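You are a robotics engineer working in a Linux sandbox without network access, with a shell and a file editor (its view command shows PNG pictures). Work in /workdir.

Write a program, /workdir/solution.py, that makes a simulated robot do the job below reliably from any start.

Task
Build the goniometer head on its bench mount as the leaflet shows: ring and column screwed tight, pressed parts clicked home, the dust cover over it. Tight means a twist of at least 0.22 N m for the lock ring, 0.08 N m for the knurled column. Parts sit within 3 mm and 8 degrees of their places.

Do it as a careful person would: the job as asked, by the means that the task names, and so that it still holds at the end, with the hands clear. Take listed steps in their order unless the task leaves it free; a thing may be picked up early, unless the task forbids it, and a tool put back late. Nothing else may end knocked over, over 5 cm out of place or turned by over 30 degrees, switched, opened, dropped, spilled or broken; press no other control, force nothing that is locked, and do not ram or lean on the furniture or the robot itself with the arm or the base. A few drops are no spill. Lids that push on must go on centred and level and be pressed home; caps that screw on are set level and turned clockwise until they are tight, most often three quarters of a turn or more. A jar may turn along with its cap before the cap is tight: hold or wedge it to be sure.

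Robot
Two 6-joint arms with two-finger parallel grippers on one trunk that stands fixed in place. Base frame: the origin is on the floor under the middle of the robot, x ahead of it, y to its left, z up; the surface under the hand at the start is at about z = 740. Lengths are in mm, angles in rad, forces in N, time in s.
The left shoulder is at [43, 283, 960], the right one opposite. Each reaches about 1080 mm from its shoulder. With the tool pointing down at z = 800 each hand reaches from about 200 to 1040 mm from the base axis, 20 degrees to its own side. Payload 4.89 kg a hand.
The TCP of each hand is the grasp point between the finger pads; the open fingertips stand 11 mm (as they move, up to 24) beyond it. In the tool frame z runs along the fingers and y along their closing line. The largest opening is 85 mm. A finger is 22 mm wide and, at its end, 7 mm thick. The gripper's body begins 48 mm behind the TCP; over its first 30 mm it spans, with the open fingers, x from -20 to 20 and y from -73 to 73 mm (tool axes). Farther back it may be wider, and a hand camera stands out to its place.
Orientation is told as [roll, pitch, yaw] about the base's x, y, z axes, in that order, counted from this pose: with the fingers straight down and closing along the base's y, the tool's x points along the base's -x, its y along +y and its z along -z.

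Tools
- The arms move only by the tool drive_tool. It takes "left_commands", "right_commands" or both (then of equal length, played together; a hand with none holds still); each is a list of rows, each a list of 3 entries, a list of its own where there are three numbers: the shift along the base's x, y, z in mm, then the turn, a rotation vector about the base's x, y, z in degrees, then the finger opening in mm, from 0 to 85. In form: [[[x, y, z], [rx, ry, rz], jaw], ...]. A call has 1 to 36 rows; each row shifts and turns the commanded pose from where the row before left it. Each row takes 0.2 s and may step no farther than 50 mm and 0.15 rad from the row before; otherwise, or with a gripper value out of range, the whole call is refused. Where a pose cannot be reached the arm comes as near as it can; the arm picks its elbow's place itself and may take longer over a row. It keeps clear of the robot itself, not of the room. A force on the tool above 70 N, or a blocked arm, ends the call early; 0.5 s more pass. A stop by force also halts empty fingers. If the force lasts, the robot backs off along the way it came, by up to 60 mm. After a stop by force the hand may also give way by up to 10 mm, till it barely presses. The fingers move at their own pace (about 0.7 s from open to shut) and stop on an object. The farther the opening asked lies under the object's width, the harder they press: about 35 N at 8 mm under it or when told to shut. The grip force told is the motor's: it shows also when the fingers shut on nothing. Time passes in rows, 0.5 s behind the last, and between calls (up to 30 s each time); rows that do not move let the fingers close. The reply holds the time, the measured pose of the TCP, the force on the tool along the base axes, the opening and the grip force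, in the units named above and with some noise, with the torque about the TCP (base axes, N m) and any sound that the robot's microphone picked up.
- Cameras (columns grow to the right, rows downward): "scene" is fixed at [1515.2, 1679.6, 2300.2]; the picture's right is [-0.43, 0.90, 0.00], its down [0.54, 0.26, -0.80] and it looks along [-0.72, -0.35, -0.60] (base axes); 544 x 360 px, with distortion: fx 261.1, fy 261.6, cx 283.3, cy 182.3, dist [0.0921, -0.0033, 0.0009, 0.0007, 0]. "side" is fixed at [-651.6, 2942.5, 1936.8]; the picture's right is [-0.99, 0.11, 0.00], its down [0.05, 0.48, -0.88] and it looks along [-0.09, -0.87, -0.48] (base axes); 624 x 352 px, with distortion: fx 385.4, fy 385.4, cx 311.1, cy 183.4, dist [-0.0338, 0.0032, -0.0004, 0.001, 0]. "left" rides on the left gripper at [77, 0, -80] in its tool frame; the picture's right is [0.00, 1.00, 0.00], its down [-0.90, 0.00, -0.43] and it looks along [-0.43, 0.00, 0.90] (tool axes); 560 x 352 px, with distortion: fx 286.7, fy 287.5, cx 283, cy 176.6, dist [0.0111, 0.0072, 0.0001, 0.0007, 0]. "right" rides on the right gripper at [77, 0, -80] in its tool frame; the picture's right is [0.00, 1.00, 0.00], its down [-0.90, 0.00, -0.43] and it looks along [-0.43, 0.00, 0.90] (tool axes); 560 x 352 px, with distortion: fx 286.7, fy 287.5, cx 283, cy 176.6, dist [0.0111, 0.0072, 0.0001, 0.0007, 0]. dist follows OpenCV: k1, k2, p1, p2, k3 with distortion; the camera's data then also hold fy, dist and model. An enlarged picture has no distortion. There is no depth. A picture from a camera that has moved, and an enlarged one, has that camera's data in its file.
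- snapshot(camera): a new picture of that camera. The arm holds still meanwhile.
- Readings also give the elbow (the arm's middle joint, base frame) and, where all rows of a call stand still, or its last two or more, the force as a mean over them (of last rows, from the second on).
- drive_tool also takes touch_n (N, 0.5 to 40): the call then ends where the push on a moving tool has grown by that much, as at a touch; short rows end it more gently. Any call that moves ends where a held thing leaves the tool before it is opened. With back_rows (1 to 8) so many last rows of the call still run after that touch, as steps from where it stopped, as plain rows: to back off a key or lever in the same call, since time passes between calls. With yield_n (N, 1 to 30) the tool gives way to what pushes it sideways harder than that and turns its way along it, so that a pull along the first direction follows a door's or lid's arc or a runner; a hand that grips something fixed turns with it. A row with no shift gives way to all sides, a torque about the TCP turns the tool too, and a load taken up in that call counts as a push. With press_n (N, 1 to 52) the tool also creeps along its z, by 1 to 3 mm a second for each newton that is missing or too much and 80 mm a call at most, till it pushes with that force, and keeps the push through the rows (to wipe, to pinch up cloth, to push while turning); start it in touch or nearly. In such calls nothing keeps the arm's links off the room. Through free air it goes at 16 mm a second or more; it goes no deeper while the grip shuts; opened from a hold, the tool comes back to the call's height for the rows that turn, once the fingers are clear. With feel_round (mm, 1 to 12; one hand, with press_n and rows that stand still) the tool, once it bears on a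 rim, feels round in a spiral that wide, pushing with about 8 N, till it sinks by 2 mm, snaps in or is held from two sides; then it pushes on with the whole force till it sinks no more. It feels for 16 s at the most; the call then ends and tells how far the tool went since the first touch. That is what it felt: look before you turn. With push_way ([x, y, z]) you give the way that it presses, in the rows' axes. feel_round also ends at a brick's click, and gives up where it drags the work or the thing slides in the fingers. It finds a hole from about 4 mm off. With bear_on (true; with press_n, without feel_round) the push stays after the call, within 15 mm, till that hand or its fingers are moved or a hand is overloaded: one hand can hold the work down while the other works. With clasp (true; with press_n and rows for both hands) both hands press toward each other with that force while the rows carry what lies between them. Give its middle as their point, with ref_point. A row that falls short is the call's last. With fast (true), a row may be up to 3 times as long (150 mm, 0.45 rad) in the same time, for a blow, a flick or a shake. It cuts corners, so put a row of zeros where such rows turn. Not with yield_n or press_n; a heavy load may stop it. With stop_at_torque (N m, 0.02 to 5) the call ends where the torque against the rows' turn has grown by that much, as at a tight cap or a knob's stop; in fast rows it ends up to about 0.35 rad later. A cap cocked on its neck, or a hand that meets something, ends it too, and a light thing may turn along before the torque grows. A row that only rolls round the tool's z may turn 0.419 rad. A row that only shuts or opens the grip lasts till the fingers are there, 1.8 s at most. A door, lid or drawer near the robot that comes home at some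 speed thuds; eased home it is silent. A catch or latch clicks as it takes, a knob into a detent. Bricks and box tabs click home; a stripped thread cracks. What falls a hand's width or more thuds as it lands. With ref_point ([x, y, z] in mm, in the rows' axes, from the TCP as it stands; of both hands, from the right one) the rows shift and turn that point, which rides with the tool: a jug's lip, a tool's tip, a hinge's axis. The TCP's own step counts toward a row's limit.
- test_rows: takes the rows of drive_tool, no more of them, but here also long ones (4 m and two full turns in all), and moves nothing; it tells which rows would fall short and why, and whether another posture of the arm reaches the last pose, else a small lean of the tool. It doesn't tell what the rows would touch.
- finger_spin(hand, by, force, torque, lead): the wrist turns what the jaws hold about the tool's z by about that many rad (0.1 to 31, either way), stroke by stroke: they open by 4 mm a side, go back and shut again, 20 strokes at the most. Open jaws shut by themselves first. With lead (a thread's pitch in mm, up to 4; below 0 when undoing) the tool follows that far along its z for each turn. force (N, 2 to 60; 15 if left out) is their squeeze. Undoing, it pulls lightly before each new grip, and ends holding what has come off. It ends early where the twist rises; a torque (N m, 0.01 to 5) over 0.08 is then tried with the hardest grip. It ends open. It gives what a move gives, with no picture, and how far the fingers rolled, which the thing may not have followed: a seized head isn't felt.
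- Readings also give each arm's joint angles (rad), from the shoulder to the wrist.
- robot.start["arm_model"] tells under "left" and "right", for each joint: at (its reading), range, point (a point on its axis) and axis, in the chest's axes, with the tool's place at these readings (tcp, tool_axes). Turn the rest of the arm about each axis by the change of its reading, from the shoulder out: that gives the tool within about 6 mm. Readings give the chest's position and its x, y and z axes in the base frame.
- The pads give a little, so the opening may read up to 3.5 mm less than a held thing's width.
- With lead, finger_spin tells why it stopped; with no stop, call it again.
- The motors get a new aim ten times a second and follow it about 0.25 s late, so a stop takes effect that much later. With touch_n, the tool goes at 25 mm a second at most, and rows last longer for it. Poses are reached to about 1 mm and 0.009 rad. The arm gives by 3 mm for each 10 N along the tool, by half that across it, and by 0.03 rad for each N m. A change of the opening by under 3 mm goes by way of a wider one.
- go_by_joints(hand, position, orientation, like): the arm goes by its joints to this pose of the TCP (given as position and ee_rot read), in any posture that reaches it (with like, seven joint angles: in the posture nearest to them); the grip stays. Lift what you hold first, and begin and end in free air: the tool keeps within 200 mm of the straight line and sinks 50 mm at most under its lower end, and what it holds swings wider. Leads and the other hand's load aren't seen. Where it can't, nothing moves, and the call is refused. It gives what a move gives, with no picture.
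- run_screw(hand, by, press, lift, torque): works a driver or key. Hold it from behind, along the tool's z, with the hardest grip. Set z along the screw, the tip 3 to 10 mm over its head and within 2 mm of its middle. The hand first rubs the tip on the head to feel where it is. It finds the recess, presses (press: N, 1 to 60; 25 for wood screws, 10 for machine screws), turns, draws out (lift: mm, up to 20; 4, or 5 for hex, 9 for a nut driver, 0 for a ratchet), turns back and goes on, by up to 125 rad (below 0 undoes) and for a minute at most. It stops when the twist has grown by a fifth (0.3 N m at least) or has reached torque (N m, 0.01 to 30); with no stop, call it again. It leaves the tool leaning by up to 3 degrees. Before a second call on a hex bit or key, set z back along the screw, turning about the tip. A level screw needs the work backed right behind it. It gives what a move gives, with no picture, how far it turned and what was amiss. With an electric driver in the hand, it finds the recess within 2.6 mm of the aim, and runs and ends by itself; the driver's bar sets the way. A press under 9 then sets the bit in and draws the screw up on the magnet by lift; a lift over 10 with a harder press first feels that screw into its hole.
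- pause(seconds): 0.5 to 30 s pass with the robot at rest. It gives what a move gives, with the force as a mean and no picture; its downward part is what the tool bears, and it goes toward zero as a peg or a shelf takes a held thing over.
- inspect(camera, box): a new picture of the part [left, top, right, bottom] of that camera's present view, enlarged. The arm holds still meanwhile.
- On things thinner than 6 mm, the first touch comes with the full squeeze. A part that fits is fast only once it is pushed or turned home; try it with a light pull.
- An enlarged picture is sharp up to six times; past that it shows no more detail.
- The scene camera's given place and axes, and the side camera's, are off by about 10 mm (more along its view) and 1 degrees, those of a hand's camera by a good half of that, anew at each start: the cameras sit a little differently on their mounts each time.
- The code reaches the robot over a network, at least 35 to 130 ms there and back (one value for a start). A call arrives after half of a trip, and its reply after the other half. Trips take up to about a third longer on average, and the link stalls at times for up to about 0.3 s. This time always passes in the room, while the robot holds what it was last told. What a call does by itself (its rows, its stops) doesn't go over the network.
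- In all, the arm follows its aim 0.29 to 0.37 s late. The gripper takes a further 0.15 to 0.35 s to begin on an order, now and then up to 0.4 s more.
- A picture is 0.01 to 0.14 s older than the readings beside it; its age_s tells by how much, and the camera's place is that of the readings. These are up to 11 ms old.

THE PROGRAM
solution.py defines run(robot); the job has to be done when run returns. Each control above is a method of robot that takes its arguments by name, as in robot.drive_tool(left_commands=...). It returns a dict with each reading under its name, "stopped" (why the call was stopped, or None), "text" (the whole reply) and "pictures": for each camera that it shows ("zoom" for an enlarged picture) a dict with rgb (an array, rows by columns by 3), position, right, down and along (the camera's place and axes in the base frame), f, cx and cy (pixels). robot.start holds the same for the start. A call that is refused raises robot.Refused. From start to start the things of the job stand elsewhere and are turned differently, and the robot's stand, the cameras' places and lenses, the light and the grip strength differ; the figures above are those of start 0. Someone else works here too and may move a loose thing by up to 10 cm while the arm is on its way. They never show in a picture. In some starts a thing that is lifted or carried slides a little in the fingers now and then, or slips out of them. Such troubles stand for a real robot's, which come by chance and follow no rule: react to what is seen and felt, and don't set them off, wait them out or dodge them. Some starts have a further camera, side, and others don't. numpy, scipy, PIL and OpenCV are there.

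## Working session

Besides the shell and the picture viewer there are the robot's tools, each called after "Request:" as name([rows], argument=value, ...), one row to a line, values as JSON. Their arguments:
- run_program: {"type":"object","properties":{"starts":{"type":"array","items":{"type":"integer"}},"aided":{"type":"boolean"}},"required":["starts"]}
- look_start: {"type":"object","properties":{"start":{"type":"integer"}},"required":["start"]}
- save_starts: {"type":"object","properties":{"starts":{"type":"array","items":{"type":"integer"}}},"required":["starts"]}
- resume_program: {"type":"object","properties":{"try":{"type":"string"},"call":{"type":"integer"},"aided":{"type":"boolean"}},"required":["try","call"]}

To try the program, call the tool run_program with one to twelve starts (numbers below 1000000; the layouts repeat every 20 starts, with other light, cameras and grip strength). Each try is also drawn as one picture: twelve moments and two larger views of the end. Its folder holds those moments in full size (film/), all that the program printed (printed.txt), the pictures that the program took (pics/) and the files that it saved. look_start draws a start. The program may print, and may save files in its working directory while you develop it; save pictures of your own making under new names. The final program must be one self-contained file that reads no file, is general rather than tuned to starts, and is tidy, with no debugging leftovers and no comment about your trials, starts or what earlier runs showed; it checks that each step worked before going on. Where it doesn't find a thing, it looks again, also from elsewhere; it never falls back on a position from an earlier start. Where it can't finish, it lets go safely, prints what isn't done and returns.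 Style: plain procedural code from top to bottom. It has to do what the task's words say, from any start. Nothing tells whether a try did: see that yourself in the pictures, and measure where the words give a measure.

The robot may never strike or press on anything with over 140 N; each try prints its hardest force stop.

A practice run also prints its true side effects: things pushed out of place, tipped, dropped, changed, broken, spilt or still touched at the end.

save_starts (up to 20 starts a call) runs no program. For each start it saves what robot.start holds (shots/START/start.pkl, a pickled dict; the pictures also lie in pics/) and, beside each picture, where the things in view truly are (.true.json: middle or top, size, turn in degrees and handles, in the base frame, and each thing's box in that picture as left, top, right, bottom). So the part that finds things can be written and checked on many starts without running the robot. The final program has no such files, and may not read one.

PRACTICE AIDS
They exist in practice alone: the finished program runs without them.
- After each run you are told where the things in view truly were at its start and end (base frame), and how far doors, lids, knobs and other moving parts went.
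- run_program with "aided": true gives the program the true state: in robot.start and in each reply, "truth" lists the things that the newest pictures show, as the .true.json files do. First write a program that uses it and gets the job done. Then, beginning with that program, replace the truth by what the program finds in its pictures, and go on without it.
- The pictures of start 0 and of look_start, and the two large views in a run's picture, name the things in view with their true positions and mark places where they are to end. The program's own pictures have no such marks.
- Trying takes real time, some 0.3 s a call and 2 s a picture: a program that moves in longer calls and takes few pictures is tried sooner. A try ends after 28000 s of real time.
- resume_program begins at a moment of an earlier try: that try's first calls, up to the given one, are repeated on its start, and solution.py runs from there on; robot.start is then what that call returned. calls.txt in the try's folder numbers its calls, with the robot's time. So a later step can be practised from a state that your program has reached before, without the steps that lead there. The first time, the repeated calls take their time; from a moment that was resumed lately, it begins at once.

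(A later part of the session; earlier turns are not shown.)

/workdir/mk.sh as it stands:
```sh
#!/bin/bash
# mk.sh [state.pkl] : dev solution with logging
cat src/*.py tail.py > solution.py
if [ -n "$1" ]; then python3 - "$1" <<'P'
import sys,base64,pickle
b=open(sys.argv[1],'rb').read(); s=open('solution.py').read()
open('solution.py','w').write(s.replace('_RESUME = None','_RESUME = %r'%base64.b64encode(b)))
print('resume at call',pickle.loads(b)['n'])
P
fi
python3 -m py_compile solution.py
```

```bash
cd /workdir; cat src/g_assembly.py
```

```text
# ---------------------------------------------------------------- building the head

# For each part: what it sits on, its pose there, and two heights above that seat: where it first meets the head,
# and where it stops unless it is screwed in. Last, the force (N) to press it with.
SEATS = dict(
    base=("mount", frame(z=32), 6, 0, 6), ring=("mount", frame(z=26), 18, 4, 5), rail=("base", frame(z=24), 6, 0, 18),
    lower=("rail", frame(z=7), 0, 0, 0), pin1=("rail", frame(0, 21.6, 1), 5, 0, 14),
    upper=("lower", frame(z=12), 0, 0, 0), pin2=("lower", frame(-21.6, 0, 6), 5, 0, 14),
    column=("upper", frame(z=12), 8, 4.5, 5), cup=("column", frame(z=24), 6, 0, 14),
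    sample=("cup", frame(z=10), 4, 0, 3), cover=("mount", frame(z=12), 132, 0, 3),
)
CLICKING = ("rail", "pin1", "pin2", "cup")
RUNS = dict(lower=np.array([0, -1.0, 0]), upper=np.array([1.0, 0, 0]))   # the way that each slide is pushed on
RUN_IN = 33
TWISTS = dict(ring=(0.22, 0.33), column=(0.08, 0.14))   # N m: what is asked for, and what is aimed at
THREAD = 4 * 2 * np.pi


def seat_of(name):
    return built[SEATS[name][0]] @ SEATS[name][1]


def seat_goals(name):
    """The poses in which a part counts as fitted, each with the way that leads to it."""
    turn = 180 if name == "upper" else 15 if kind_of(name) in ROUND and name != "base" else 360
    before = [frame(*(-RUNS[name] * far)) for far in (RUN_IN, RUN_IN / 2)] if name in RUNS else []
    return [(0, [seat_of(name) @ T @ frame(yaw=yaw) for T in before + [frame(z=SEATS[name][3])]]) for yaw in range(0, 360, turn)]


def head_top():
    return max(put(T, SHAPES[kind_of(name)]["points"])[:, 2].max() for name, T in built.items())


def screened(view, hand, name):
    """The view with the fitted parts and the load counted as things that hide the named one."""
    blockers = [(SHAPES[kind_of(other)]["hulls"], T) for other, T in built.items() if other != name]
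    if held:
        blockers.append((SHAPES[kind_of(held["name"])]["hulls"], pose_of(hand) @ held["pose"]))
    gradients(view)
    return dict(view, blockers=view["blockers"] + blockers)


def carry_along(name, change):
    """Notes that a fitted part has moved, and with it all that was fitted after it."""
    for other in list(built)[list(built).index(name):]:
        built[other] = change @ built[other]


def measure_head(hand, top):
    """Looks where the mount and the parts on it stand now, since the mount can slide. Returns the picture."""
    shape, slack = SHAPES["mount"], (20, 20, 0.005, 1e-4, 1e-4, 0.1)
    for wide in (False, True, False):
        mount = built["mount"]
        view = look_at(hand, put(mount, [*(ring_of(8) * 50 + 12 * UP), (top + 15 - BOARD_Z) * UP]), 110 if wide else 8)
        seen = screened(view, hand, "mount")
        T, match = fit(shape, mount, [seen], slack)
        if match < 0.5:
            turns = [mount @ frame(yaw=yaw) for yaw in range(-45, 46, 5)]
            for _, start in locate(shape, turns, seen, *((110, 1.7) if wide else (25, 0.6)))[:3]:
                T, match = max((T, match), fit(shape, start, [seen], slack), key=lambda f: f[1])
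        if match > 0.3:
            carry_along("mount", T @ inv(mount))
            if not wide:
                break
    else:
        raise Setback("the mount is not to be seen")
    for name in [name for name in built if name in ("rail", "lower", "upper")]:
        T, match = fit(SHAPES[name], built[name], [screened(view, hand, name)], (0.3, 0.3, 0.002, 1e-4, 1e-4, 0.02), (1.5, 1, 0.6, 0.4))
        if match > 0.3:
            turn = rotation_of(T @ inv(built[name]))[2]
            carry_along("rail", turned(turn * UP * (1 if name == "rail" else 0.5), built["mount"][:3, 3]))
    return view


def hover(name, hand, spin):
    """Holds a part above and behind its seat, and measures both. Returns the pose in which it is to end."""
    goal = seat_of(name) @ spin
    tool = frame(z=max(head_top() + 12 - goal[2, 3], 25)) @ goal @ inv(held["pose"])
    away = (goal[:3, 3] - (tool @ CAMERA)[:3, 3]) * [1, 1, 0]
    tool = frame(*(away / norm(away) * (15 + np.abs(SHAPES[kind_of(name)]["points"][:, :2]).max()))) @ tool
    travel(hand, cleared(hand, tool, 6))
    if has_slid(hand):
        raise Setback("it has slid in the fingers")
    measure_head(hand, head_top())
    return seat_of(name) @ spin


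def bring(hand, pose):
    """Takes the held part across to above a pose, then down to it, and sets its foot exactly."""
    tool = pose @ inv(held["pose"])
    move(hand, at_least(tool, aim[hand][2, 3]), step=15, rest=1)
    if move(hand, tool, step=5, rest=2, touch_n=4):
        home_in(hand, tool, held["pose"][:3, 3])


def short_of(hand, goal):
    """Where the held part's foot is, counted from the goal."""
    return put(pose_of(hand) @ held["pose"], (0, 0, 0)) - goal[:3, 3]


def press(hand, force, **options):
    """Pushes down, lightly at first and giving way sideways in between, until a click is heard or nothing sinks any more."""
    snaps = now["snaps"]
    for push in (min(force, 6), force, force, force):
        relax(hand, across=UP)
        height = pose_of(hand)[2, 3]
        drive(hand, [], 8, press_n=9 if options else push, push_way=[0, 0, -1], **options)
        if now["snaps"] > snaps or not options and push == force and pose_of(hand)[2, 3] > height - 0.7:
            break
        options = {}


def wiggle(hand, goal, force):
    """Turns a keyed part to and fro under a push until its key drops in."""
    for degrees in (6, -12, 18, -24, 12):
        there = turned(np.radians(degrees) * UP, goal[:3, 3]) @ aim[hand]
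        drive(hand, way(hand, aim[hand], there, 1, 0.02), press_n=force, push_way=[0, 0, -1], stop_at_torque=0.12)
        if short_of(hand, goal)[2] < 1.3:
            break


def insert(name, hand, spin):
    """Lowers a part onto its peg, thread or recess and presses it home. True once it is there."""
    _, _, entry, rest, push = SEATS[name]
    slack = 3.5 if name == "cover" else 1.3
    for _ in range(2):
        goal, snaps = hover(name, hand, spin), now["snaps"]
        if kind_of(name) == "pin":
            away = (goal[:3, 3] - built[SEATS[name][0]][:3, 3]) * [1, 1, 0]
            bring(hand, frame(*(0.9 * away / norm(away) + 15 * UP)) @ goal)
            shift(hand, -7 * UP, step=2, touch_n=3)
        bring(hand, frame(z=entry + 3 - rest) @ goal)
        shift(hand, -(short_of(hand, goal)[2] + 1.2) * UP, step=5 if name == "cover" else 2, rest=2, touch_n=3)
        if now["snaps"] == snaps and (name in CLICKING or short_of(hand, goal)[2] > slack):
            press(hand, push)
        for remedy in ("feel", "wiggle", "feel") if name in ("base", "rail") else ("feel",):
            if now["snaps"] > snaps or short_of(hand, goal)[2] < slack:
                break
            if remedy == "wiggle":
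                wiggle(hand, goal, push)
            elif name not in ("base", "rail") or short_of(hand, goal)[2] > 4:
                press(hand, push, feel_round=2.5)
        relax(hand)
        if now["snaps"] > snaps:
            return True
        has_slid(hand)
        if short_of(hand, goal)[2] < slack + 1.2 * (name in CLICKING):
            return True
        shift(hand, (entry + 6 - rest - short_of(hand, goal)[2]) * UP, step=4)
    return False


def slide_on(name, hand, spin):
    """Sets a slide down in front of its dovetail and pushes it along towards the wall. True once the dovetail holds it."""
    for attempt in range(3):
        goal = hover(name, hand, spin)
        run = seat_of(name)[:3, :3] @ RUNS[name]
        start = frame(*(-RUN_IN * run)) @ goal
        bring(hand, frame(z=3) @ start)
        shift(hand, -(short_of(hand, goal)[2] + 1.5 * attempt) * UP, step=1, rest=2, touch_n=3)
        relax(hand)
        for left in (29, 26, 22, 15, 8, 3, 1.5, 0, -1, -2, -3):
            shift(hand, (-short_of(hand, goal) @ run - left) * run, step=3, rest=3)
            if -force_on(hand) @ run > (4.5 if short_of(hand, goal) @ run > -1.3 else 7):
                break
            relax(hand, across=run)
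        relax(hand)
        if short_of(hand, goal) @ run > -22:
            return True
        shift(hand, -(short_of(hand, start) @ run + 1) * run, step=3)
    return False


def where_on_head(name, hand):
    """Looks at a part that has been let go on the head. Returns its offset from its seat, or None if it isn't there."""
    kind, (x, y, z) = kind_of(name), seat_of(name)[:3, 3]
    turn = yaw_of(aim[hand] @ DOWN) if tilt_of(aim[hand] @ DOWN) < 20 else 0
    top = max(head_top(), z + SHAPES[kind]["points"][:, 2].max())
    travel(hand, cleared(hand, frame(x, y, top + 45, turn) @ frame(-10) @ DOWN, 6), 85, lowest=830)
    view = screened(measure_head(hand, top), hand, name)
    shape, seat = SHAPES[kind], seat_of(name)
    if name in RUNS:
        starts, slack = [frame(*(-far * RUNS[name])) for far in range(0, RUN_IN + 3, 3)], (1, 1, 0.005, 1e-4, 1e-4, 0.02)
    else:
        starts, slack = [frame(z=z) for z in (0, 2, 4, 6, 8)], (0.1, 0.1, 2, 1e-4, 1e-4, 0.02)
    T, match = max((fit(shape, seat @ start, [view], slack, (1.5, 1, 0.6, 0.5)) for start in starts), key=lambda f: f[1])
    body = painted(kind, T, view) > 0
    share = colours(view)[COLOUR[kind]][body].sum() / max(body.sum(), 1)
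    return put(inv(seat), T[:3, 3]) if share > 0.35 and match > (0.45 if COLOUR[kind] == "grey" else 0.1) else None


def nudge_home(name, hand, offset):
    """Pushes a slide, or presses a part that clicks, the rest of its way with the shut fingers."""
    T = seat_of(name) @ frame(*offset)
    top = SHAPES[kind_of(name)]["points"][:, 2].max() if name != "rail" else 12
    if name in RUNS:
        tool = T @ frame(*(-27 * RUNS[name] + 4 * UP), 90 * (name == "upper")) @ DOWN @ frame(z=-fingertip(0))
    else:
        tool = T @ frame(z=top + 4) @ DOWN @ frame(z=-fingertip(0))
    travel(hand, frame(z=20) @ tool, 0, lowest=830)
    move(hand, tool, step=5, rest=2, touch_n=4)
    if name in RUNS:
        run = T[:3, :3] @ RUNS[name]
        shift(hand, (5 - offset @ RUNS[name]) * run, step=2, rest=2, touch_n=6)
        shift(hand, -3 * run)
    else:
        shift(hand, -6 * UP, step=2, touch_n=3)
        press(hand, 24)
    shift(hand, 25 * UP, step=6)


def roll(hand, angle, step, lead=0.0, **options):
    """Turns the tool clockwise (rad) about its axis. Returns how far it went, and whether nothing stopped it."""
    before, count = now[hand + "_joint angles"][6], math.ceil(abs(angle) / step)
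    poses = [aim[hand] @ frame(0, 0, lead * part / (2 * np.pi), math.degrees(part)) for part in np.linspace(0, angle, count + 1)[1:]]
    free = drive(hand, poses, **options)
    return SIDE[hand] * (before - now[hand + "_joint angles"][6]), free


def tighten(hand, name, room):
    """Turns on in small steps, by room (rad) at most. Returns how far it went, and whether the twist came up."""
    (least, wanted), twists, angle = TWISTS[name], [0, 0], 0.0
    while angle < room - 0.1 and len(twists) < 18:
        angle += roll(hand, 0.05, 0.05)[0]
        twists.append(now[hand + "_moment"][2])
        if np.mean(twists[-3:]) > wanted or len(twists) > 11 and np.mean(twists[-5:]) > 1.2 * least:
            return angle, True
        if len(twists) > 8 and np.mean(twists[-3:]) < 0.5 * least:
            break
    return angle, False


def screw_tight(name, hand, height):
    """Turns the ring or the column down its thread, stroke by stroke. True once it has taken the twist that is asked for."""
    _, width, *_, tips = GRIPS[name][0]
    x, y, z = seat_of(name)[:3, 3] + (tips + fingertip(width)) * UP
    left, tight = THREAD if height > 2.5 else 0.0, False
    travel(hand, frame(x, y, z + 34, yaw_of(aim[hand] @ DOWN)) @ DOWN, width + 9, rest=0, lowest=830)
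    while left > -THREAD and not tight:
        set_jaw(hand, width + 9)
        roll(hand, SIDE[hand] * now[hand + "_joint angles"][6] - 2.88, 0.41)
        tool = frame(x, y, z + max(left, 0) / (2 * np.pi), yaw_of(aim[hand] @ DOWN)) @ DOWN
        move(hand, tool, step=5, rest=2, touch_n=4)
        home_in(hand, tool, within=(0.8, 0.8, 2))
        set_jaw(hand, 0)
        if abs(now[hand + "_opening"] - width) > 4:
            raise Setback("the fingers did not close on it")
        room = 5.7
        while room > 0.5 and not tight:
            angle, step = (min(room, left - 3), 0.41) if left > 3.5 else (room, 0.05)
            angle, free = roll(hand, angle, step, 1, stop_at_torque=0.4 * TWISTS[name][1] + 0.04)
            more, tight = (0.0, False) if free else tighten(hand, name, room - angle)
            left, room = left - angle - more, room - angle - more
    withdraw(hand, width + 9)
    return tight


def make_fast(name, hand, snaps):
    """Checks a part that has been let go on the head, and finishes what is left: pushing, pressing or screwing."""
    tight = False
    for attempt in range(4):
        offset = where_on_head(name, hand)
        if offset is None:
            return False
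        if name in TWISTS:
            if tight and offset[2] < 2.5:
                return True
            tight = screw_tight(name, hand, offset[2])
        elif name in RUNS:
            if -offset @ RUNS[name] < 0.9 + 0.4 * attempt:
                return True
            nudge_home(name, hand, offset)
        elif name in CLICKING:
            if now["snaps"] > snaps or attempt > 1 and offset[2] < 1.5:
                return True
            nudge_home(name, hand, offset)
        elif offset[2] < (5 if name == "cover" else 3):
            return True
    return False


def gap_between(name, other):
    return norm(loose[name][:2, 3] - loose[other][:2, 3]) - min(SHAPES[kind_of(name)]["radius"], 100)


def make_room_for(name):
    """Moves a part that can't be fitted from where it lies or, if it can't be gripped at all, its nearest neighbour."""
    if not set_aside(name) and len(loose) > 1:
        neighbour = min(set(loose) - {name}, key=lambda other: gap_between(other, name))
        find(neighbour)
        set_aside(neighbour)


def fit_on(name):
    """Finds a part, carries it to the head and makes it fast there. True once that is seen to be so."""
    hand, snaps = None, 0
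    tried.clear()
    for attempt in range(12):
        try:
            if hand and name not in loose and make_fast(name, hand, snaps):
                built[name] = seat_of(name)
                return True
            hand = None
            if attempt % 4 == 3:
                survey()
            if name != "cover" and "cover" in loose and norm(loose["cover"][:2, 3] - built["mount"][:2, 3]) < 150:
                find("cover")
                set_aside("cover")
            find(name)
            for _ in range(3):
                chosen = plan(name, seat_goals(name)) or plan(name, seat_goals(name), 0.4)
                if chosen is None or pick(name, *chosen[:4]):
                    break
            if not held:
                make_room_for(name)
                continue
            hand, snaps = chosen[0], now["snaps"]
            if not (slide_on if name in RUNS else insert)(name, hand, inv(seat_of(name)) @ chosen[4]):
                raise Setback("it would not go home")
            withdraw(hand, held["width"] + 7)
        except Setback as why:
            print(f"{name}: {why}")
            back_off()
    return False


def back_off():
    """After a setback: puts back what is still held, and lifts the hands clear."""
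    for hand in SIDE:
        try:
            if held.get("hand") == hand:
                shift(hand, 15 * UP, step=5)
                put_down(hand, held["origin"])
        except Setback:
            pass
        if aim[hand][2, 3] < 950:
            withdraw(hand, now[hand + "_opening"] + 8)
            move(hand, at_least(aim[hand], 950))


def run(robot):
    now.update(robot.start, robot=robot, lenses=robot.start["pictures"], snaps=0)
    for hand in SIDE:
        aim[hand], jaw[hand], seating[hand] = pose_of(hand), 85, np.eye(4)
    try:
        if get_bearings():
            for name in ORDER:
                if not fit_on(name):
                    break
    except (Setback, LookupError, robot.Refused) as why:
        print(f"Stopped: {why!r}")
        back_off()
    for hand in SIDE:
        move(hand, at_least(aim[hand], 1040))
    missing = [name for name in ORDER if name not in built]
    print("Not done: " + ", ".join(missing) if missing else "The head is built and covered.")
```

```bash
cd /workdir; export OMP_NUM_THREADS=1 OPENBLAS_NUM_THREADS=1; ./mk.sh; python3 mkf.py 4:base,upper,sample 5:ring,pin2,cover 8:rail,column,jam_lower 10:lower,cup,jam_upper 11:pin1,sample,jam_lower 12:base,lower,cover 13:rail,upper,cup 15:ring,column,jam_upper; python3 -m py_compile solution.py
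```

```text
(no output)
```

Request:
run_program(starts=[244,245,248,250,251,252,253,255], aided=true)

```text
start 244: the program ran to its end; ended at 1824 s after 915 calls; force stops 0; side effects: none; picture: runs/019_start244/film.png
truly, at the start (base frame, mm): head base middle [448.0, 164.0, 760.0], turned 59.0 degrees; lower slide middle [576.0, 176.0, 757.0], turned -5.0 degrees; upper slide middle [659.0, -100.0, 758.0], turned -24.0 degrees; dust cover middle [377.0, -258.0, 820.0], turned -15.0 degrees; lock ring middle [684.0, 121.0, 756.0], turned 120.0 degrees; rail plate middle [457.0, 1.0, 754.0], turned 176.0 degrees; stop pin middle [711.0, 47.0, 763.0], turned 75.0 degrees; knurled column middle [715.0, -7.0, 763.0], turned 83.0 degrees; pin cup middle [422.0, 56.0, 747.0], turned 102.0 degrees; bench mount middle [570.0, -30.0, 767.0], turned -90.0 degrees; goniometer head board middle [590.0, -30.0, 752.0], turned -90.0 degrees; goniometer head leaflet middle [852.0, 37.0, 873.0], turned -91.0 degrees
truly, at the end (base frame, mm): head base middle [570.0, -30.0, 795.0], turned -90.0 degrees; lower slide middle [566.0, -30.0, 821.0], turned -92.0 degrees; upper slide middle [569.0, -30.0, 833.0], turned -91.0 degrees; orange sample pin middle [569.0, -30.0, 880.0], turned -87.0 degrees; dust cover middle [570.0, -31.0, 840.0], turned -15.0 degrees; lock ring middle [570.0, -30.0, 782.0], turned 106.0 degrees; rail plate middle [570.0, -26.0, 811.0], turned -90.0 degrees; stop pin middle [548.0, -29.0, 832.0], turned 60.0 degrees; stop pin middle [570.0, -8.0, 820.0], turned 76.0 degrees; knurled column middle [569.0, -30.0, 850.0], turned 89.0 degrees; pin cup middle [569.0, -30.0, 866.0], turned 102.0 degrees; bench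 mount middle [570.0, -30.0, 767.0], turned -90.0 degrees; goniometer head board middle [590.0, -30.0, 752.0], turned -90.0 degrees; goniometer head leaflet middle [852.0, 37.0, 873.0], turned -91.0 degrees; laundry basket middle [435.0, 725.0, 785.0], turned 0.0 degrees; teal t-shirt middle [328.0, 722.0, 764.0]
truly, parts that move: brown carton back top flap turns from 90 (shut) to 0 (open) degrees: 0 at the start, 0 to 0 on the way, 0 at the end; brown carton front top flap turns from 90 (shut) to 0 (open) degrees: 0 at the start, 0 to 0 on the way, 0 at the end
base: it has left the fingers
upper: it has left the fingers
sample: it has left the fingers
The head is built and covered.

start 245: the program ran to its end; ended at 1177 s after 628 calls; force stops 0; side effects: none; picture: runs/019_start245/film.png
truly, at the start (base frame, mm): head base middle [604.0, -155.0, 763.0], turned -88.0 degrees; lower slide middle [555.0, 193.0, 757.0], turned -112.0 degrees; upper slide middle [738.0, 268.0, 758.0], turned 137.0 degrees; orange sample pin middle [570.0, -280.0, 771.0], turned -90.0 degrees; dust cover middle [719.0, -255.0, 828.0], turned -109.0 degrees; lock ring middle [744.0, 15.0, 756.0], turned 38.0 degrees; rail plate middle [478.0, -80.0, 747.0], turned -10.0 degrees; stop pin middle [721.0, 135.0, 763.0], turned 86.0 degrees; stop pin middle [699.0, -117.0, 763.0], turned 119.0 degrees; knurled column middle [681.0, -153.0, 763.0], turned 69.0 degrees; pin cup middle [432.0, -136.0, 747.0], turned -104.0 degrees; bench mount middle [620.0, -30.0, 767.0], turned -90.0 degrees; goniometer head board middle [640.0, -30.0, 752.0], turned -90.0 degrees; goniometer head leaflet middle [893.0, -45.0, 873.0], turned -89.0 degrees
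truly, at the end (base frame, mm): head base middle [620.0, -30.0, 795.0], turned -91.0 degrees; lower slide middle [616.0, -30.0, 821.0], turned -91.0 degrees; upper slide middle [621.0, -30.0, 833.0], turned 89.0 degrees; orange sample pin middle [621.0, -30.0, 880.0], turned -98.0 degrees; dust cover middle [620.0, -31.0, 840.0], turned -106.0 degrees; lock ring middle [620.0, -30.0, 782.0], turned 8.0 degrees; rail plate middle [620.0, -26.0, 811.0], turned -90.0 degrees; stop pin middle [620.0, -9.0, 820.0], turned 9.0 degrees; stop pin middle [599.0, -29.0, 832.0], turned -29.0 degrees; knurled column middle [621.0, -30.0, 850.0], turned 86.0 degrees; pin cup middle [621.0, -30.0, 866.0], turned -118.0 degrees; bench mount middle [620.0, -30.0, 767.0], turned -90.0 degrees; goniometer head board middle [640.0, -30.0, 752.0], turned -90.0 degrees; goniometer head leaflet middle [893.0, -45.0, 873.0], turned -89.0 degrees; teal t-shirt middle [378.0, 722.0, 764.0]; laundry basket middle [485.0, 725.0, 785.0], turned 0.0 degrees
ring: it has left the fingers
pin2: it has left the fingers
cover: it has left the fingers
The head is built and covered.

start 248: the program ran to its end; ended at 1235 s after 627 calls; force stops 0; side effects: none; picture: runs/019_start248/film.png
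truly, at the start (base frame, mm): head base middle [389.0, 161.0, 755.0], turned 7.0 degrees; lower slide middle [689.0, 94.0, 757.0], turned -93.0 degrees; upper slide middle [551.0, 266.0, 758.0], turned -17.0 degrees; orange sample pin middle [520.0, -230.0, 771.0], turned -90.0 degrees; dust cover middle [349.0, -219.0, 820.0], turned -137.0 degrees; lock ring middle [488.0, 207.0, 756.0], turned 2.0 degrees; rail plate middle [645.0, -126.0, 755.0], turned -76.0 degrees; stop pin middle [587.0, -302.0, 755.0], turned 35.0 degrees; stop pin middle [650.0, -213.0, 763.0], turned -129.0 degrees; knurled column middle [543.0, -148.0, 763.0], turned 129.0 degrees; pin cup middle [508.0, -211.0, 755.0], turned 0.0 degrees; bench mount middle [570.0, 20.0, 767.0], turned -90.0 degrees; goniometer head board middle [590.0, 20.0, 752.0], turned -90.0 degrees; goniometer head leaflet middle [867.0, 40.0, 873.0], turned -90.0 degrees
truly, at the end (base frame, mm): head base middle [570.0, 21.0, 795.0], turned -92.0 degrees; lower slide middle [565.0, 21.0, 821.0], turned -92.0 degrees; upper slide middle [569.0, 21.0, 833.0], turned 88.0 degrees; orange sample pin middle [520.0, -230.0, 771.0], turned -90.0 degrees; dust cover middle [349.0, -219.0, 820.0], turned -137.0 degrees; lock ring middle [570.0, 21.0, 782.0], turned -1.0 degrees; rail plate middle [570.0, 25.0, 811.0], turned -92.0 degrees; stop pin middle [548.0, 22.0, 832.0], turned -55.0 degrees; stop pin middle [570.0, 42.0, 820.0], turned 154.0 degrees; knurled column middle [568.0, 8.0, 850.0], turned 163.0 degrees; pin cup middle [508.0, -211.0, 755.0], turned 0.0 degrees
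rail: it has left the fingers
rail: it is not where it was
rail: it is not where it was
lower: it is not where it was
column: it has left the fingers
Stopped: LookupError('column')
Not done: column, cup, sample, cover

start 250: the program ran to its end; ended at 1560 s after 814 calls; force stops 0; side effects: none; picture: runs/019_start250/film.png
truly, at the start (base frame, mm): head base middle [780.0, 88.0, 763.0], turned -110.0 degrees; lower slide middle [683.0, 273.0, 757.0], turned -121.0 degrees; upper slide middle [670.0, -121.0, 758.0], turned 163.0 degrees; orange sample pin middle [620.0, -230.0, 771.0], turned -90.0 degrees; dust cover middle [536.0, -150.0, 825.0], turned 24.0 degrees; lock ring middle [520.0, 125.0, 748.0], turned -44.0 degrees; rail plate middle [544.0, 293.0, 747.0], turned -90.0 degrees; stop pin middle [760.0, 211.0, 763.0], turned -47.0 degrees; stop pin middle [679.0, -329.0, 755.0], turned -44.0 degrees; knurled column middle [579.0, -315.0, 755.0], turned 158.0 degrees; pin cup middle [725.0, -95.0, 755.0], turned -147.0 degrees; bench mount middle [670.0, 20.0, 767.0], turned -90.0 degrees; goniometer head board middle [690.0, 20.0, 752.0], turned -90.0 degrees
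truly, at the end (base frame, mm): head base middle [671.0, 20.0, 795.0], turned -90.0 degrees; lower slide middle [667.0, 21.0, 821.0], turned -92.0 degrees; upper slide middle [670.0, 21.0, 833.0], turned -94.0 degrees; orange sample pin middle [620.0, -230.0, 771.0], turned -90.0 degrees; dust cover middle [501.0, -140.0, 820.0], turned -21.0 degrees; lock ring middle [670.0, 20.0, 782.0], turned -62.0 degrees; rail plate middle [671.0, 24.0, 811.0], turned -91.0 degrees; stop pin middle [671.0, 42.0, 820.0], turned -127.0 degrees; pin cup middle [761.0, -101.0, 757.0], turned 90.0 degrees; goniometer head leaflet middle [950.0, -16.0, 873.0], turned -87.0 degrees; bench mount middle [670.0, 20.0, 767.0], turned -90.0 degrees; goniometer head board middle [690.0, 20.0, 752.0], turned -90.0 degrees
truly, parts that move: brown carton back top flap turns from 90 (shut) to 0 (open) degrees: 0 at the start, 0 to 0 on the way, 0 at the end
lower: it has left the fingers
cup: it has left the fingers
Not done: cup, sample, cover

start 251: the program ran to its end; ended at 1965 s after 870 calls; force stops 0; side effects: none; picture: runs/019_start251/film.png
truly, at the start (base frame, mm): head base middle [817.0, -41.0, 763.0], turned -97.0 degrees; lower slide middle [574.0, -85.0, 757.0], turned 136.0 degrees; upper slide middle [766.0, 119.0, 758.0], turned 116.0 degrees; orange sample pin middle [620.0, -280.0, 771.0], turned -90.0 degrees; dust cover middle [705.0, -236.0, 828.0], turned 51.0 degrees; lock ring middle [728.0, 218.0, 756.0], turned -91.0 degrees; rail plate middle [815.0, 259.0, 755.0], turned 91.0 degrees; stop pin middle [782.0, -1.0, 763.0], turned 69.0 degrees; stop pin middle [511.0, -169.0, 755.0], turned -22.0 degrees; knurled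 column middle [598.0, -364.0, 755.0], turned -43.0 degrees; pin cup middle [522.0, 57.0, 747.0], turned -92.0 degrees; bench mount middle [670.0, -30.0, 767.0], turned -90.0 degrees; goniometer head board middle [690.0, -30.0, 752.0], turned -90.0 degrees; goniometer head leaflet middle [962.0, -77.0, 873.0], turned -90.0 degrees
truly, at the end (base frame, mm): head base middle [671.0, -31.0, 795.0], turned -98.0 degrees; lower slide middle [667.0, -30.0, 821.0], turned -98.0 degrees; upper slide middle [671.0, -31.0, 833.0], turned -98.0 degrees; orange sample pin middle [620.0, -280.0, 771.0], turned -90.0 degrees; dust cover middle [502.0, -240.0, 820.0], turned 50.0 degrees; lock ring middle [671.0, -31.0, 782.0], turned -121.0 degrees; rail plate middle [671.0, -27.0, 811.0], turned -98.0 degrees; stop pin middle [739.0, -29.0, 754.0], turned -20.0 degrees; stop pin middle [674.0, -10.0, 820.0], turned -102.0 degrees; knurled column middle [598.0, -364.0, 755.0], turned -43.0 degrees; pin cup middle [580.0, 241.0, 755.0], turned -91.0 degrees; bench mount middle [671.0, -31.0, 767.0], turned -99.0 degrees; goniometer head board middle [690.0, -30.0, 752.0], turned -90.0 degrees; teal t-shirt middle [428.0, 722.0, 764.0]; laundry basket middle [535.0, 725.0, 785.0], turned 0.0 degrees
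truly, parts that move: brown carton back top flap turns from 90 (shut) to 0 (open) degrees: 0 at the start, 0 to 0 on the way, 0 at the end; brown carton front top flap turns from 90 (shut) to 0 (open) degrees: 0 at the start, 0 to 0 on the way, 0 at the end
pin1: it has left the fingers
Not done: pin2, column, cup, sample, cover

start 252: the program ran to its end; ended at 1200 s after 516 calls; force stops 0; side effects: none; picture: runs/019_start252/film.png
truly, at the start (base frame, mm): head base middle [707.0, 309.0, 763.0], turned 42.0 degrees; lower slide middle [379.0, 244.0, 749.0], turned 29.0 degrees; upper slide middle [466.0, 104.0, 750.0], turned -48.0 degrees; orange sample pin middle [570.0, -230.0, 771.0], turned -90.0 degrees; dust cover middle [426.0, -95.0, 820.0], turned 125.0 degrees; lock ring middle [549.0, 117.0, 756.0], turned 104.0 degrees; rail plate middle [464.0, 0.0, 747.0], turned 162.0 degrees; stop pin middle [551.0, -169.0, 763.0], turned -1.0 degrees; stop pin middle [635.0, 159.0, 763.0], turned -36.0 degrees; knurled column middle [637.0, 220.0, 763.0], turned 102.0 degrees; pin cup middle [589.0, -315.0, 747.0], turned 100.0 degrees; bench mount middle [620.0, 20.0, 767.0], turned -90.0 degrees; goniometer head board middle [640.0, 20.0, 752.0], turned -90.0 degrees; goniometer head leaflet middle [910.0, 15.0, 873.0], turned -91.0 degrees
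truly, at the end (base frame, mm): head base middle [544.0, 259.0, 763.0], turned -86.0 degrees; lower slide middle [379.0, 244.0, 749.0], turned 29.0 degrees; upper slide middle [466.0, 104.0, 750.0], turned -48.0 degrees; orange sample pin middle [571.0, -230.0, 771.0], turned -90.0 degrees; dust cover middle [426.0, -95.0, 820.0], turned 125.0 degrees; lock ring middle [550.0, 117.0, 756.0], turned 104.0 degrees; rail plate middle [464.0, 0.0, 747.0], turned 162.0 degrees; stop pin middle [552.0, -169.0, 763.0], turned -1.0 degrees; stop pin middle [636.0, 159.0, 763.0], turned -36.0 degrees; knurled column middle [638.0, 220.0, 763.0], turned 102.0 degrees; pin cup middle [589.0, -315.0, 747.0], turned 100.0 degrees; bench mount middle [622.0, 20.0, 767.0], turned -90.0 degrees; goniometer head board middle [641.0, 20.0, 752.0], turned -90.0 degrees; goniometer head leaflet middle [910.0, 15.0, 873.0], turned -91.0 degrees
base: it has left the fingers
base: it would not go home
base: it would not go home
base: it would not go home
base: it would not go home
Not done: base, ring, rail, lower, pin1, upper, pin2, column, cup, sample, cover

start 253: the program ran to its end; ended at 1567 s after 837 calls; force stops 0; side effects: none; picture: runs/019_start253/film.png
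truly, at the start (base frame, mm): head base middle [713.0, 82.0, 763.0], turned 104.0 degrees; lower slide middle [498.0, 266.0, 755.0], turned -151.0 degrees; upper slide middle [684.0, -97.0, 758.0], turned 156.0 degrees; orange sample pin middle [570.0, -230.0, 771.0], turned -90.0 degrees; dust cover middle [694.0, -350.0, 820.0], turned 52.0 degrees; lock ring middle [649.0, 187.0, 756.0], turned -21.0 degrees; rail plate middle [503.0, -84.0, 754.0], turned -11.0 degrees; stop pin middle [475.0, -228.0, 755.0], turned -33.0 degrees; stop pin middle [625.0, -135.0, 763.0], turned -156.0 degrees; pin cup middle [499.0, -191.0, 747.0], turned 52.0 degrees; bench mount middle [620.0, 20.0, 767.0], turned -90.0 degrees; goniometer head board middle [640.0, 20.0, 752.0], turned -90.0 degrees; goniometer head leaflet middle [900.0, 50.0, 873.0], turned -90.0 degrees
truly, at the end (base frame, mm): head base middle [620.0, 20.0, 795.0], turned -90.0 degrees; lower slide middle [616.0, 20.0, 821.0], turned -92.0 degrees; upper slide middle [620.0, 20.0, 833.0], turned 86.0 degrees; dust cover middle [694.0, -350.0, 820.0], turned 52.0 degrees; lock ring middle [620.0, 20.0, 782.0], turned -45.0 degrees; rail plate middle [620.0, 24.0, 811.0], turned -91.0 degrees; stop pin middle [621.0, 41.0, 820.0], turned 142.0 degrees; pin cup middle [700.0, -119.0, 757.0], turned 90.0 degrees; bench mount middle [620.0, 20.0, 767.0], turned -91.0 degrees; goniometer head board middle [640.0, 20.0, 752.0], turned -90.0 degrees; goniometer head leaflet middle [900.0, 50.0, 873.0], turned -90.0 degrees
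truly, parts that move: brown carton back bottom flap turns from 90 (shut) to 0 (open) degrees: 0 at the start, 0 to 0 on the way, 0 at the end; brown carton back wall turns from 90 (shut) to 0 (open) degrees: 178 at the start, 178 to 178 on the way, 178 at the end
rail: it has left the fingers
upper: it has left the fingers
cup: it has left the fingers
cup: it has left the fingers
Not done: cup, sample, cover

start 255: the program ran to its end; ended at 1011 s after 541 calls; force stops 0; side effects: none; picture: runs/019_start255/film.png
truly, at the start (base frame, mm): head base middle [577.0, 141.0, 763.0], turned 23.0 degrees; lower slide middle [710.0, -26.0, 757.0], turned 38.0 degrees; upper slide middle [468.0, 37.0, 758.0], turned 9.0 degrees; orange sample pin middle [520.0, -330.0, 771.0], turned -90.0 degrees; dust cover middle [698.0, -291.0, 828.0], turned -91.0 degrees; lock ring middle [443.0, 200.0, 753.0], turned 140.0 degrees; rail plate middle [615.0, -230.0, 755.0], turned 3.0 degrees; stop pin middle [627.0, -348.0, 763.0], turned -44.0 degrees; stop pin middle [451.0, -237.0, 755.0], turned 8.0 degrees; knurled column middle [690.0, -212.0, 763.0], turned -83.0 degrees; pin cup middle [528.0, -268.0, 755.0], turned 125.0 degrees; bench mount middle [570.0, -80.0, 767.0], turned -90.0 degrees; goniometer head board middle [590.0, -80.0, 752.0], turned -90.0 degrees; goniometer head leaflet middle [850.0, 32.0, 873.0], turned -90.0 degrees
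truly, at the end (base frame, mm): head base middle [570.0, -80.0, 795.0], turned -92.0 degrees; lower slide middle [566.0, -80.0, 821.0], turned -92.0 degrees; upper slide middle [570.0, -80.0, 833.0], turned 87.0 degrees; orange sample pin middle [570.0, -80.0, 880.0], turned -86.0 degrees; dust cover middle [570.0, -81.0, 840.0], turned -92.0 degrees; lock ring middle [570.0, -80.0, 782.0], turned 108.0 degrees; rail plate middle [570.0, -76.0, 811.0], turned -91.0 degrees; stop pin middle [571.0, -59.0, 820.0], turned -106.0 degrees; stop pin middle [549.0, -79.0, 832.0], turned 9.0 degrees; knurled column middle [570.0, -80.0, 850.0], turned -48.0 degrees; pin cup middle [570.0, -80.0, 866.0], turned 124.0 degrees; bench mount middle [570.0, -80.0, 767.0], turned -91.0 degrees; goniometer head board middle [590.0, -80.0, 752.0], turned -90.0 degrees; goniometer head leaflet middle [850.0, 32.0, 873.0], turned -90.0 degrees; laundry basket middle [435.0, 675.0, 785.0], turned 0.0 degrees; teal t-shirt middle [329.0, 672.0, 764.0]
ring: it has left the fingers
column: it has left the fingers
The head is built and covered.
```

```bash
cd /workdir; cat L.sh; for s in 248 252; do echo == $s; grep -E "@fit_on|@survey|@nudge|@wiggle|@set_aside|^ *!|LOST|DROP|feel_round|has_slid True|=pick False|=insert False|=slide_on False|=screw_tight False" runs/019_start$s/log.txt | cut -c1-200; done
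```

```text
#!/bin/bash
# L.sh run part [from to]: compact log of one part's step
awk -v p="$2" '/^@fit_on/{on=($2==p)} on' runs/$1/log.txt | grep -v " pic " | sed -E 's/(left|right) joints allow.*\]//; s/ r\[-?0 -?0 -?0\]//; s/-0\.0([] ])/0\1/g; s/\.0([] ])/\1/g; s/ cpu[0-9]$//; s/  +/ /g; s/ t[0-9]+ / /; s/> \[[^]]*\] P/P/; s/d\[0 0 0\] //' | sed -n "${3:-1},${4:-9999}p" | cut -c1-170
== 248
@fit_on base t72 call 50
@fit_on ring t151 call 77
@fit_on rail t296 call 149
  DROP rail [612.6 17.6 827.1] y-1.8 t0.1
  #164 LOST  | right_elbow: [289.2, -292.1, 1294.7] | right joints allow a turn about the tool's z of: [2.443, -3.491] | chest position: [0.0, 0.1, 959.8] | chest axes: [[1.0, 0.0, 0.0], [0.0, 1.0, 0.
 !insert Setback('it has left the fingers')
 @survey 
 !pick Setback('it is not where it was')
 !pick Setback('it is not where it was')
 @survey 
 @survey 
@fit_on lower t636 call 294
 !pick Setback('it is not where it was')
 @survey 
 @nudge_home 
@fit_on pin1 t774 call 368
@fit_on upper t830 call 400
@fit_on pin2 t901 call 440
@fit_on column t968 call 474
  DROP column [595.2 18.6 864.4] y-1.5 t0.2
  #488 LOST  | right_elbow: [259.0, -305.8, 1318.6] | right joints allow a turn about the tool's z of: [2.443, -3.491] | chest position: [0.0, 0.1, 959.8] | chest axes: [[1.0, 0.0, 0.0], [0.0, 1.0, 0.
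 !insert Setback('it has left the fingers')
 @survey 
 @survey 
 @survey 
 @survey 
!fit_on LookupError('column')
== 252
@fit_on base t69 call 50
  DROP base [658.2 44.4 804.5] y15.7 t0.4
  #65 LOST  | right_elbow: [-69.6, -361.1, 1362.6] | left joints allow a turn about the tool's z of: [3.316, -2.618] | chest position: [-0.1, 0.0, 960.1] | chest axes: [[1.0, 0.0, 0.0], [0.0, 1.0, 0.0
 !insert Setback('it has left the fingers')
 @survey 
 @set_aside 
 @set_aside 
 @survey 
  @wiggle 
  @wiggle 
 =insert False cpu3
 @set_aside 
 @set_aside 
  @wiggle 
  @wiggle 
 =insert False cpu3
 @survey 
 @set_aside 
  @wiggle 
  @wiggle 
 =insert False cpu2
 @set_aside 
 @set_aside 
 @survey 
  @wiggle 
  @wiggle 
 =insert False cpu3
```

```bash
cd /workdir; ./L.sh 019_start252 base | grep -vE "^ *#" | cut -c1-190 | head -120
```

```text
@fit_on base call 50
 @identify base [707.1 309.4 748] y-13.2 t0.0
 =identify base [707.2 309 748] y133.9 ERR[0.2 0 0] dyaw1.9 tilt0/0 cpu22
 @plan base
 =plan left w26+12 tip[0 0 8] yaw116/-17 lean0/0
 @pick base
 ~ [0.68, 0.68]
 ~ [0.72, 0.76]
 =pick True held [0.8 -0.2 31.2] [0 0 0] ERR[0 -0.5 0.1] dyaw2 tilt0/0
 @insert 
 DROP base [658.2 44.4 804.5] y15.7 t0.4
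 !insert Setback('it has left the fingers')
 @back_off 
 =back_off None
 @where_on_head 
 @measure_head 
 ~ [0.64]
 =measure_head mount [619.9 20 748] y0 ERR[-0.1 0 0] dyaw0 tilt0/0
 ~ [0.31, 0.31, 0.23, 0.19, 0.19]
 =where_on_head None
 @survey 
 =survey cover [425.4 -95.3 740.6] y0 t0.5 | lower [377.1 247.4 740] y119.4 | upper [466.2 103.9 740] y41.2 t0 | column [637.7 220.1 748] y-3.1 t0 | ring [549.5 117.4 748
 @identify base [679.8 60.1 766.9] y33.8 t106.5
 =identify base [679.2 60.4 766.9] y52.9 t106.5 ERR[0.5 -0.1 -0.3] dyaw9.9 tilt106/106 cpu17
 @plan base
 =plan None
 @plan base
 =plan None
 @set_aside 
 @plan base
 =plan left w26+12 tip[6.5 -2.5 19] yaw31/0 lean16/16
 @pick base
 ~ [0.65, 0.65]
 ~ [0.65, 0.82]
 =pick True held [19.3 -0.2 16.7] [0 0 -0.2] ERR[-0.1 0 0] dyaw10.2 tilt106/106
 @put_down 
 =put_down None
 =set_aside True
 @identify base [529.8 259.4 766.9] y16.1 t106.3
 =identify base [529.9 257.1 766.9] y159.7 t106.3 ERR[0.3 -0.2 -0.3] dyaw146.7 tilt106/106 cpu17
 @plan base
 =plan None
 @plan base
 =plan None
 @set_aside 
 @plan base
 =plan left w26+12 tip[-6.4 -2.7 19] yaw2/1 lean16/17
 @pick base
 ~ [0.74, 0.74]
 ~ [0.73, 0.79]
 =pick True held [18.8 -0.1 16.2] [0 0 0.1] ERR[0 -0.3 0.5] dyaw146.4 tilt106/107
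 @put_down 
 =put_down None
 =set_aside True
 @survey 
 =survey sample [570 -230.2 760] y6.6 | lower [377.5 247.6 740] y118.8 t0 | upper [466.1 104.9 740] y41.4 t0 | column [637.7 220.1 748] y15.7 t0 | ring [549.4 118.1 748] 
 @identify base [529.8 260.2 766.9] y1.9 t106.5
 =identify base [529.5 259.7 766.9] y145.2 t106.5 ERR[-0.1 -0.3 -0.3] dyaw133.2 tilt106/106 cpu16
 @plan base
 =plan left w26+12 tip[-3.3 -2.3 20.8] yaw0/-145 lean46/60
 @pick base
 ~ [0.78, 0.78]
 ~ [0.81, 0.82]
 =pick True held [20 -0.1 31.5] [-0.1 0 0.2] ERR[-0.3 -0.5 0.4] dyaw133.2 tilt106/106
 @insert 
 @has_slid 
 ~ [0.8]
 =has_slid False held [20 -0.1 31.5] [-0.1 0 0.2] ERR[0 0.1 0.1] dyaw-178.5 tilt0/0
 @measure_head 
 ~ [0.54]
 =measure_head mount [620.2 20.2 748] y0.1 ERR[0.2 0.2 0] dyaw0.1 tilt0/0
 @wiggle 
 =wiggle None
 @has_slid 
 ~ [0.82]
 =has_slid False held [20 -0.1 31.5] [-0.1 0 0.2] ERR[0 -0.2 -0.1] dyaw-178.4 tilt0/1
 @has_slid 
 ~ [0.85]
 =has_slid False held [20 -0.1 31.5] [-0.1 0 0.2] ERR[0.4 0.1 -0.4] dyaw-178.8 tilt0/1
 @measure_head 
 ~ [0.42, 0.42, 0.43, 0.41]
 =measure_head mount [621.2 20.4 748] y4.4 ERR[1.2 0.4 0] dyaw4.4 tilt0/0
 @wiggle 
 =wiggle None
 @has_slid 
 ~ [0.8]
 =has_slid False held [20 -0.1 31.5] [-0.1 0 0.2] ERR[-0.5 0.3 0.1] dyaw-178.2 tilt0/1
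 =insert False
 @back_off 
 @put_down 
 =put_down None
 =back_off None
 @identify base [529 259 767] y147.5 t106.5
 =identify base [529.6 258.7 767] y45.4 t106.5 ERR[0 0 -0.3] dyaw33.4 tilt106/107 cpu16
 @plan base
 =plan None
 @plan base
 =plan None
 @set_aside 
 @plan base
 =plan left w26+12 tip[2 -1.1 19] yaw179/177 lean22/24
 @pick base
 ~ [0.7, 0.7]
 ~ [0.71, 0.71]
 =pick True held [-19 -0.3 22.1] [0 0 0] ERR[0.1 0.1 0.1] dyaw33.2 tilt107/107
 @put_down 
 =put_down None
 =set_aside True
 @identify base [530.3 259.3 766.9] y48.2 t106.4
 =identify base [529.7 260.4 766.9] y18.7 t106.3 ERR[0.1 0.3 -0.3] dyaw8.7 tilt106/106 cpu15
 @plan base
 =plan None
 @plan base
 =plan None
 @set_aside 
 @plan base
 =plan left w26+12 tip[2.9 -0.2 19] yaw177/178 lean22/20
 @pick base
 ~ [0.74, 0.74]
 ~ [0.72, 0.67]
```

```bash
cd /workdir; for d in runs/01[3-7]_*; do grep -H -B3 "LOST" $d/log.txt 2>/dev/null | grep -vE " pic |^--" | sed -E 's/runs\///; s/\/log.txt.//; s/\| (right|left)_elbow.*//' | cut -c1-170; done | head -60; ls runs | tr '\n' ' '
```

```text
016_start209  #311 t876 l5 d[0.0 0.0 24.0] r[0 -0 -0] j0  > [582.5 326.5 803.5]  F[0.3 -0.8 0.3] Mz0.01 op30.1/22 
016_start209 =pick True held [-1.1 -0.2 32.6] [0.0 0.0 -0.1] ERR[-0.0 -0.6 -0.1] dyaw-0.5 tilt0/1 cpu1
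016_start209 @slide_on 
016_start209  #312 LOST [-0.0, -0.2, 960.0] | chest axes: [[1.0, -0.0002, 0.0], [0.0002, 1.0, 0.0002], [0.0, -0.0002, 1.0]] | stopped in row 9 (left hand): the held thing
017_start226  #160 t320 l5 d[0.0 0.0 24.0] r[0 -0 -0] j0  > [490.8 221.3 793.8]  F[-0.1 0.4 -0.5] Mz0.00 op29.8/29 
017_start226 =pick True held [0.7 0.2 25.6] [-0.0 -0.0 -0.2] ERR[-0.1 -0.1 0.0] dyaw-0.4 tilt11/11 cpu1
017_start226 @insert 
017_start226  #161 LOST 0.0, 960.0] | chest axes: [[1.0, -0.0004, 0.0002], [0.0004, 1.0, -0.0001], [-0.0002, 0.0001, 1.0]] | stopped in row 14 (left hand): the held thing
017_start237  #224 t430 l1 d[0.0 0.0 0.0] r[-0 -0 -0] j0  > [587.9 345.3 768.6]  F[0.5 0.8 1.0] Mz0.04 op50.1/39 
017_start237  ~ [0.79, 0.83]
017_start237  #226 LOST hest position: [-0.0, 0.0, 960.0] | chest axes: [[1.0, 0.0, 0.0], [0.0, 1.0, 0.0], [0.0, 0.0, 1.0]] | stopped in row 5 (left hand): the held thing
017_start237  #402 t724 l1 d[0.0 0.0 0.0] r[0 0 0] j0  > [600.0 110.3 779.9]  F[0.8 -0.3 0.7] Mz-0.04 op29.9/39 
017_start237  ~ [0.74, 0.86]
017_start237  #404 LOST ] 
017_start238  #162 t310 l1 d[0.0 0.0 0.0] r[-0 -0 0] j0  > [782.1 25.3 770.2]  F[0.2 0.5 0.1] Mz0.01 op50.2/36 
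017_start238  ~ [0.74, 0.75]
017_start238  #164 LOST chest position: [0.1, 0.1, 960.0] | chest axes: [[1.0, 0.0, 0.0], [0.0, 1.0, 0.0], [0.0, 0.0, 1.0]] | stopped in row 5 (left hand): the held thing
002_start1 003_start1 004_start0 005_start11 006_start0 006_start1 006_start11 007_start16 007_start8 008_start19 009_start19 010_start19 011_start39 011_start59 011_start79 012_start39 012_start59 012_start79 013_start100 013_start101 013_start103 013_start104 013_start106 013_start107 013_start109 013_start114 013_start115 013_start116 013_start117 013_start118 014_start19 015_start19 015_start22 015_start25 015_start30 016_start200 016_start201 016_start202 016_start203 016_start206 016_start207 016_start209 016_start214 016_start215 016_start216 016_start217 016_start218 017_start220 017_start223 017_start226 017_start229 017_start234 017_start236 017_start237 017_start238 018_start223 018_start236 019_start244 019_start245 019_start248 019_start250 019_start251 019_start252 019_start253 019_start255 
```

```bash
cd /workdir; for s in 250 251 253; do echo == $s; grep -E "@fit_on|@survey|@nudge|@wiggle|@set_aside|^ *!|DROP|feel_round|has_slid True|=pick False|=insert False|=slide_on False|=screw_tight False" runs/019_start$s/log.txt | cut -c1-100 | tr '\n' ';' | sed 's/  */ /g'; echo; done
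```

```text
== 250
@fit_on base t70 call 50;@fit_on ring t152 call 80;@fit_on rail t292 call 155;@fit_on lower t338 call 182; DROP lower [676.4 132.8 827.1] y-10.9 t0.1; !slide_on Setback('it has left the fingers'); @survey ;@fit_on pin1 t477 call 264;@fit_on upper t534 call 298; @nudge_home ;@fit_on pin2 t605 call 338;@fit_on column t671 call 372;@fit_on cup t793 call 435; DROP cup [699.5 1.3 871.0] y11.0 t0.2; !insert Setback('it has left the fingers'); @survey ; @set_aside ; @survey ; @set_aside ; @set_aside ; @survey ; @set_aside ; @set_aside ; @set_aside ; @set_aside ; @survey ; @set_aside ; @set_aside ; @set_aside ; @set_aside ; @survey ; @set_aside ;
== 251
@fit_on base t75 call 50;@fit_on ring t164 call 77;@fit_on rail t312 call 151;@fit_on lower t364 call 180; @nudge_home ;@fit_on pin1 t441 call 219; DROP pin1 [745.2 -12.4 848.7] y-30.6 t0.2; !insert Setback('it has left the fingers');@fit_on upper t539 call 277;@fit_on pin2 t612 call 316; @survey ; @survey ; @survey ; @set_aside ; @set_aside ; @set_aside ; @set_aside ; @set_aside ; @set_aside ; @survey ; @survey ; @set_aside ; @set_aside ; @set_aside ; @set_aside ; @set_aside ; @set_aside ; @set_aside ; @set_aside ; @survey ; @set_aside ; @set_aside ; @set_aside ; @set_aside ; @set_aside ; @set_aside ; @set_aside ; @set_aside ; @survey ; @survey ; @survey ; @set_aside ; @set_aside ;
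== 253
@fit_on base t74 call 50;@fit_on ring t165 call 81;@fit_on rail t295 call 152; DROP rail [560.2 -58.0 816.5] y43.3 t7.8; !insert Setback('it has left the fingers'); @survey ;@fit_on lower t435 call 232;@fit_on pin1 t497 call 271;@fit_on upper t551 call 303; !slide_on Setback('it has left the fingers'); @survey ; @survey ;@fit_on pin2 t741 call 408;@fit_on column t805 call 440;@fit_on cup t935 call 507; DROP cup [579.9 -77.6 847.2] y-3.9 t0.4; !insert Setback('it has left the fingers'); @survey ; @set_aside ; @set_aside ; @survey ; @set_aside ; @set_aside ; @set_aside ; @set_aside ; !pick Setback('it has left the fingers'); !set_aside Setback('it has left the fingers'); @survey ; @set_aside ; @set_aside ; @set_aside ; @set_aside ; @survey ; @set_aside ;
```

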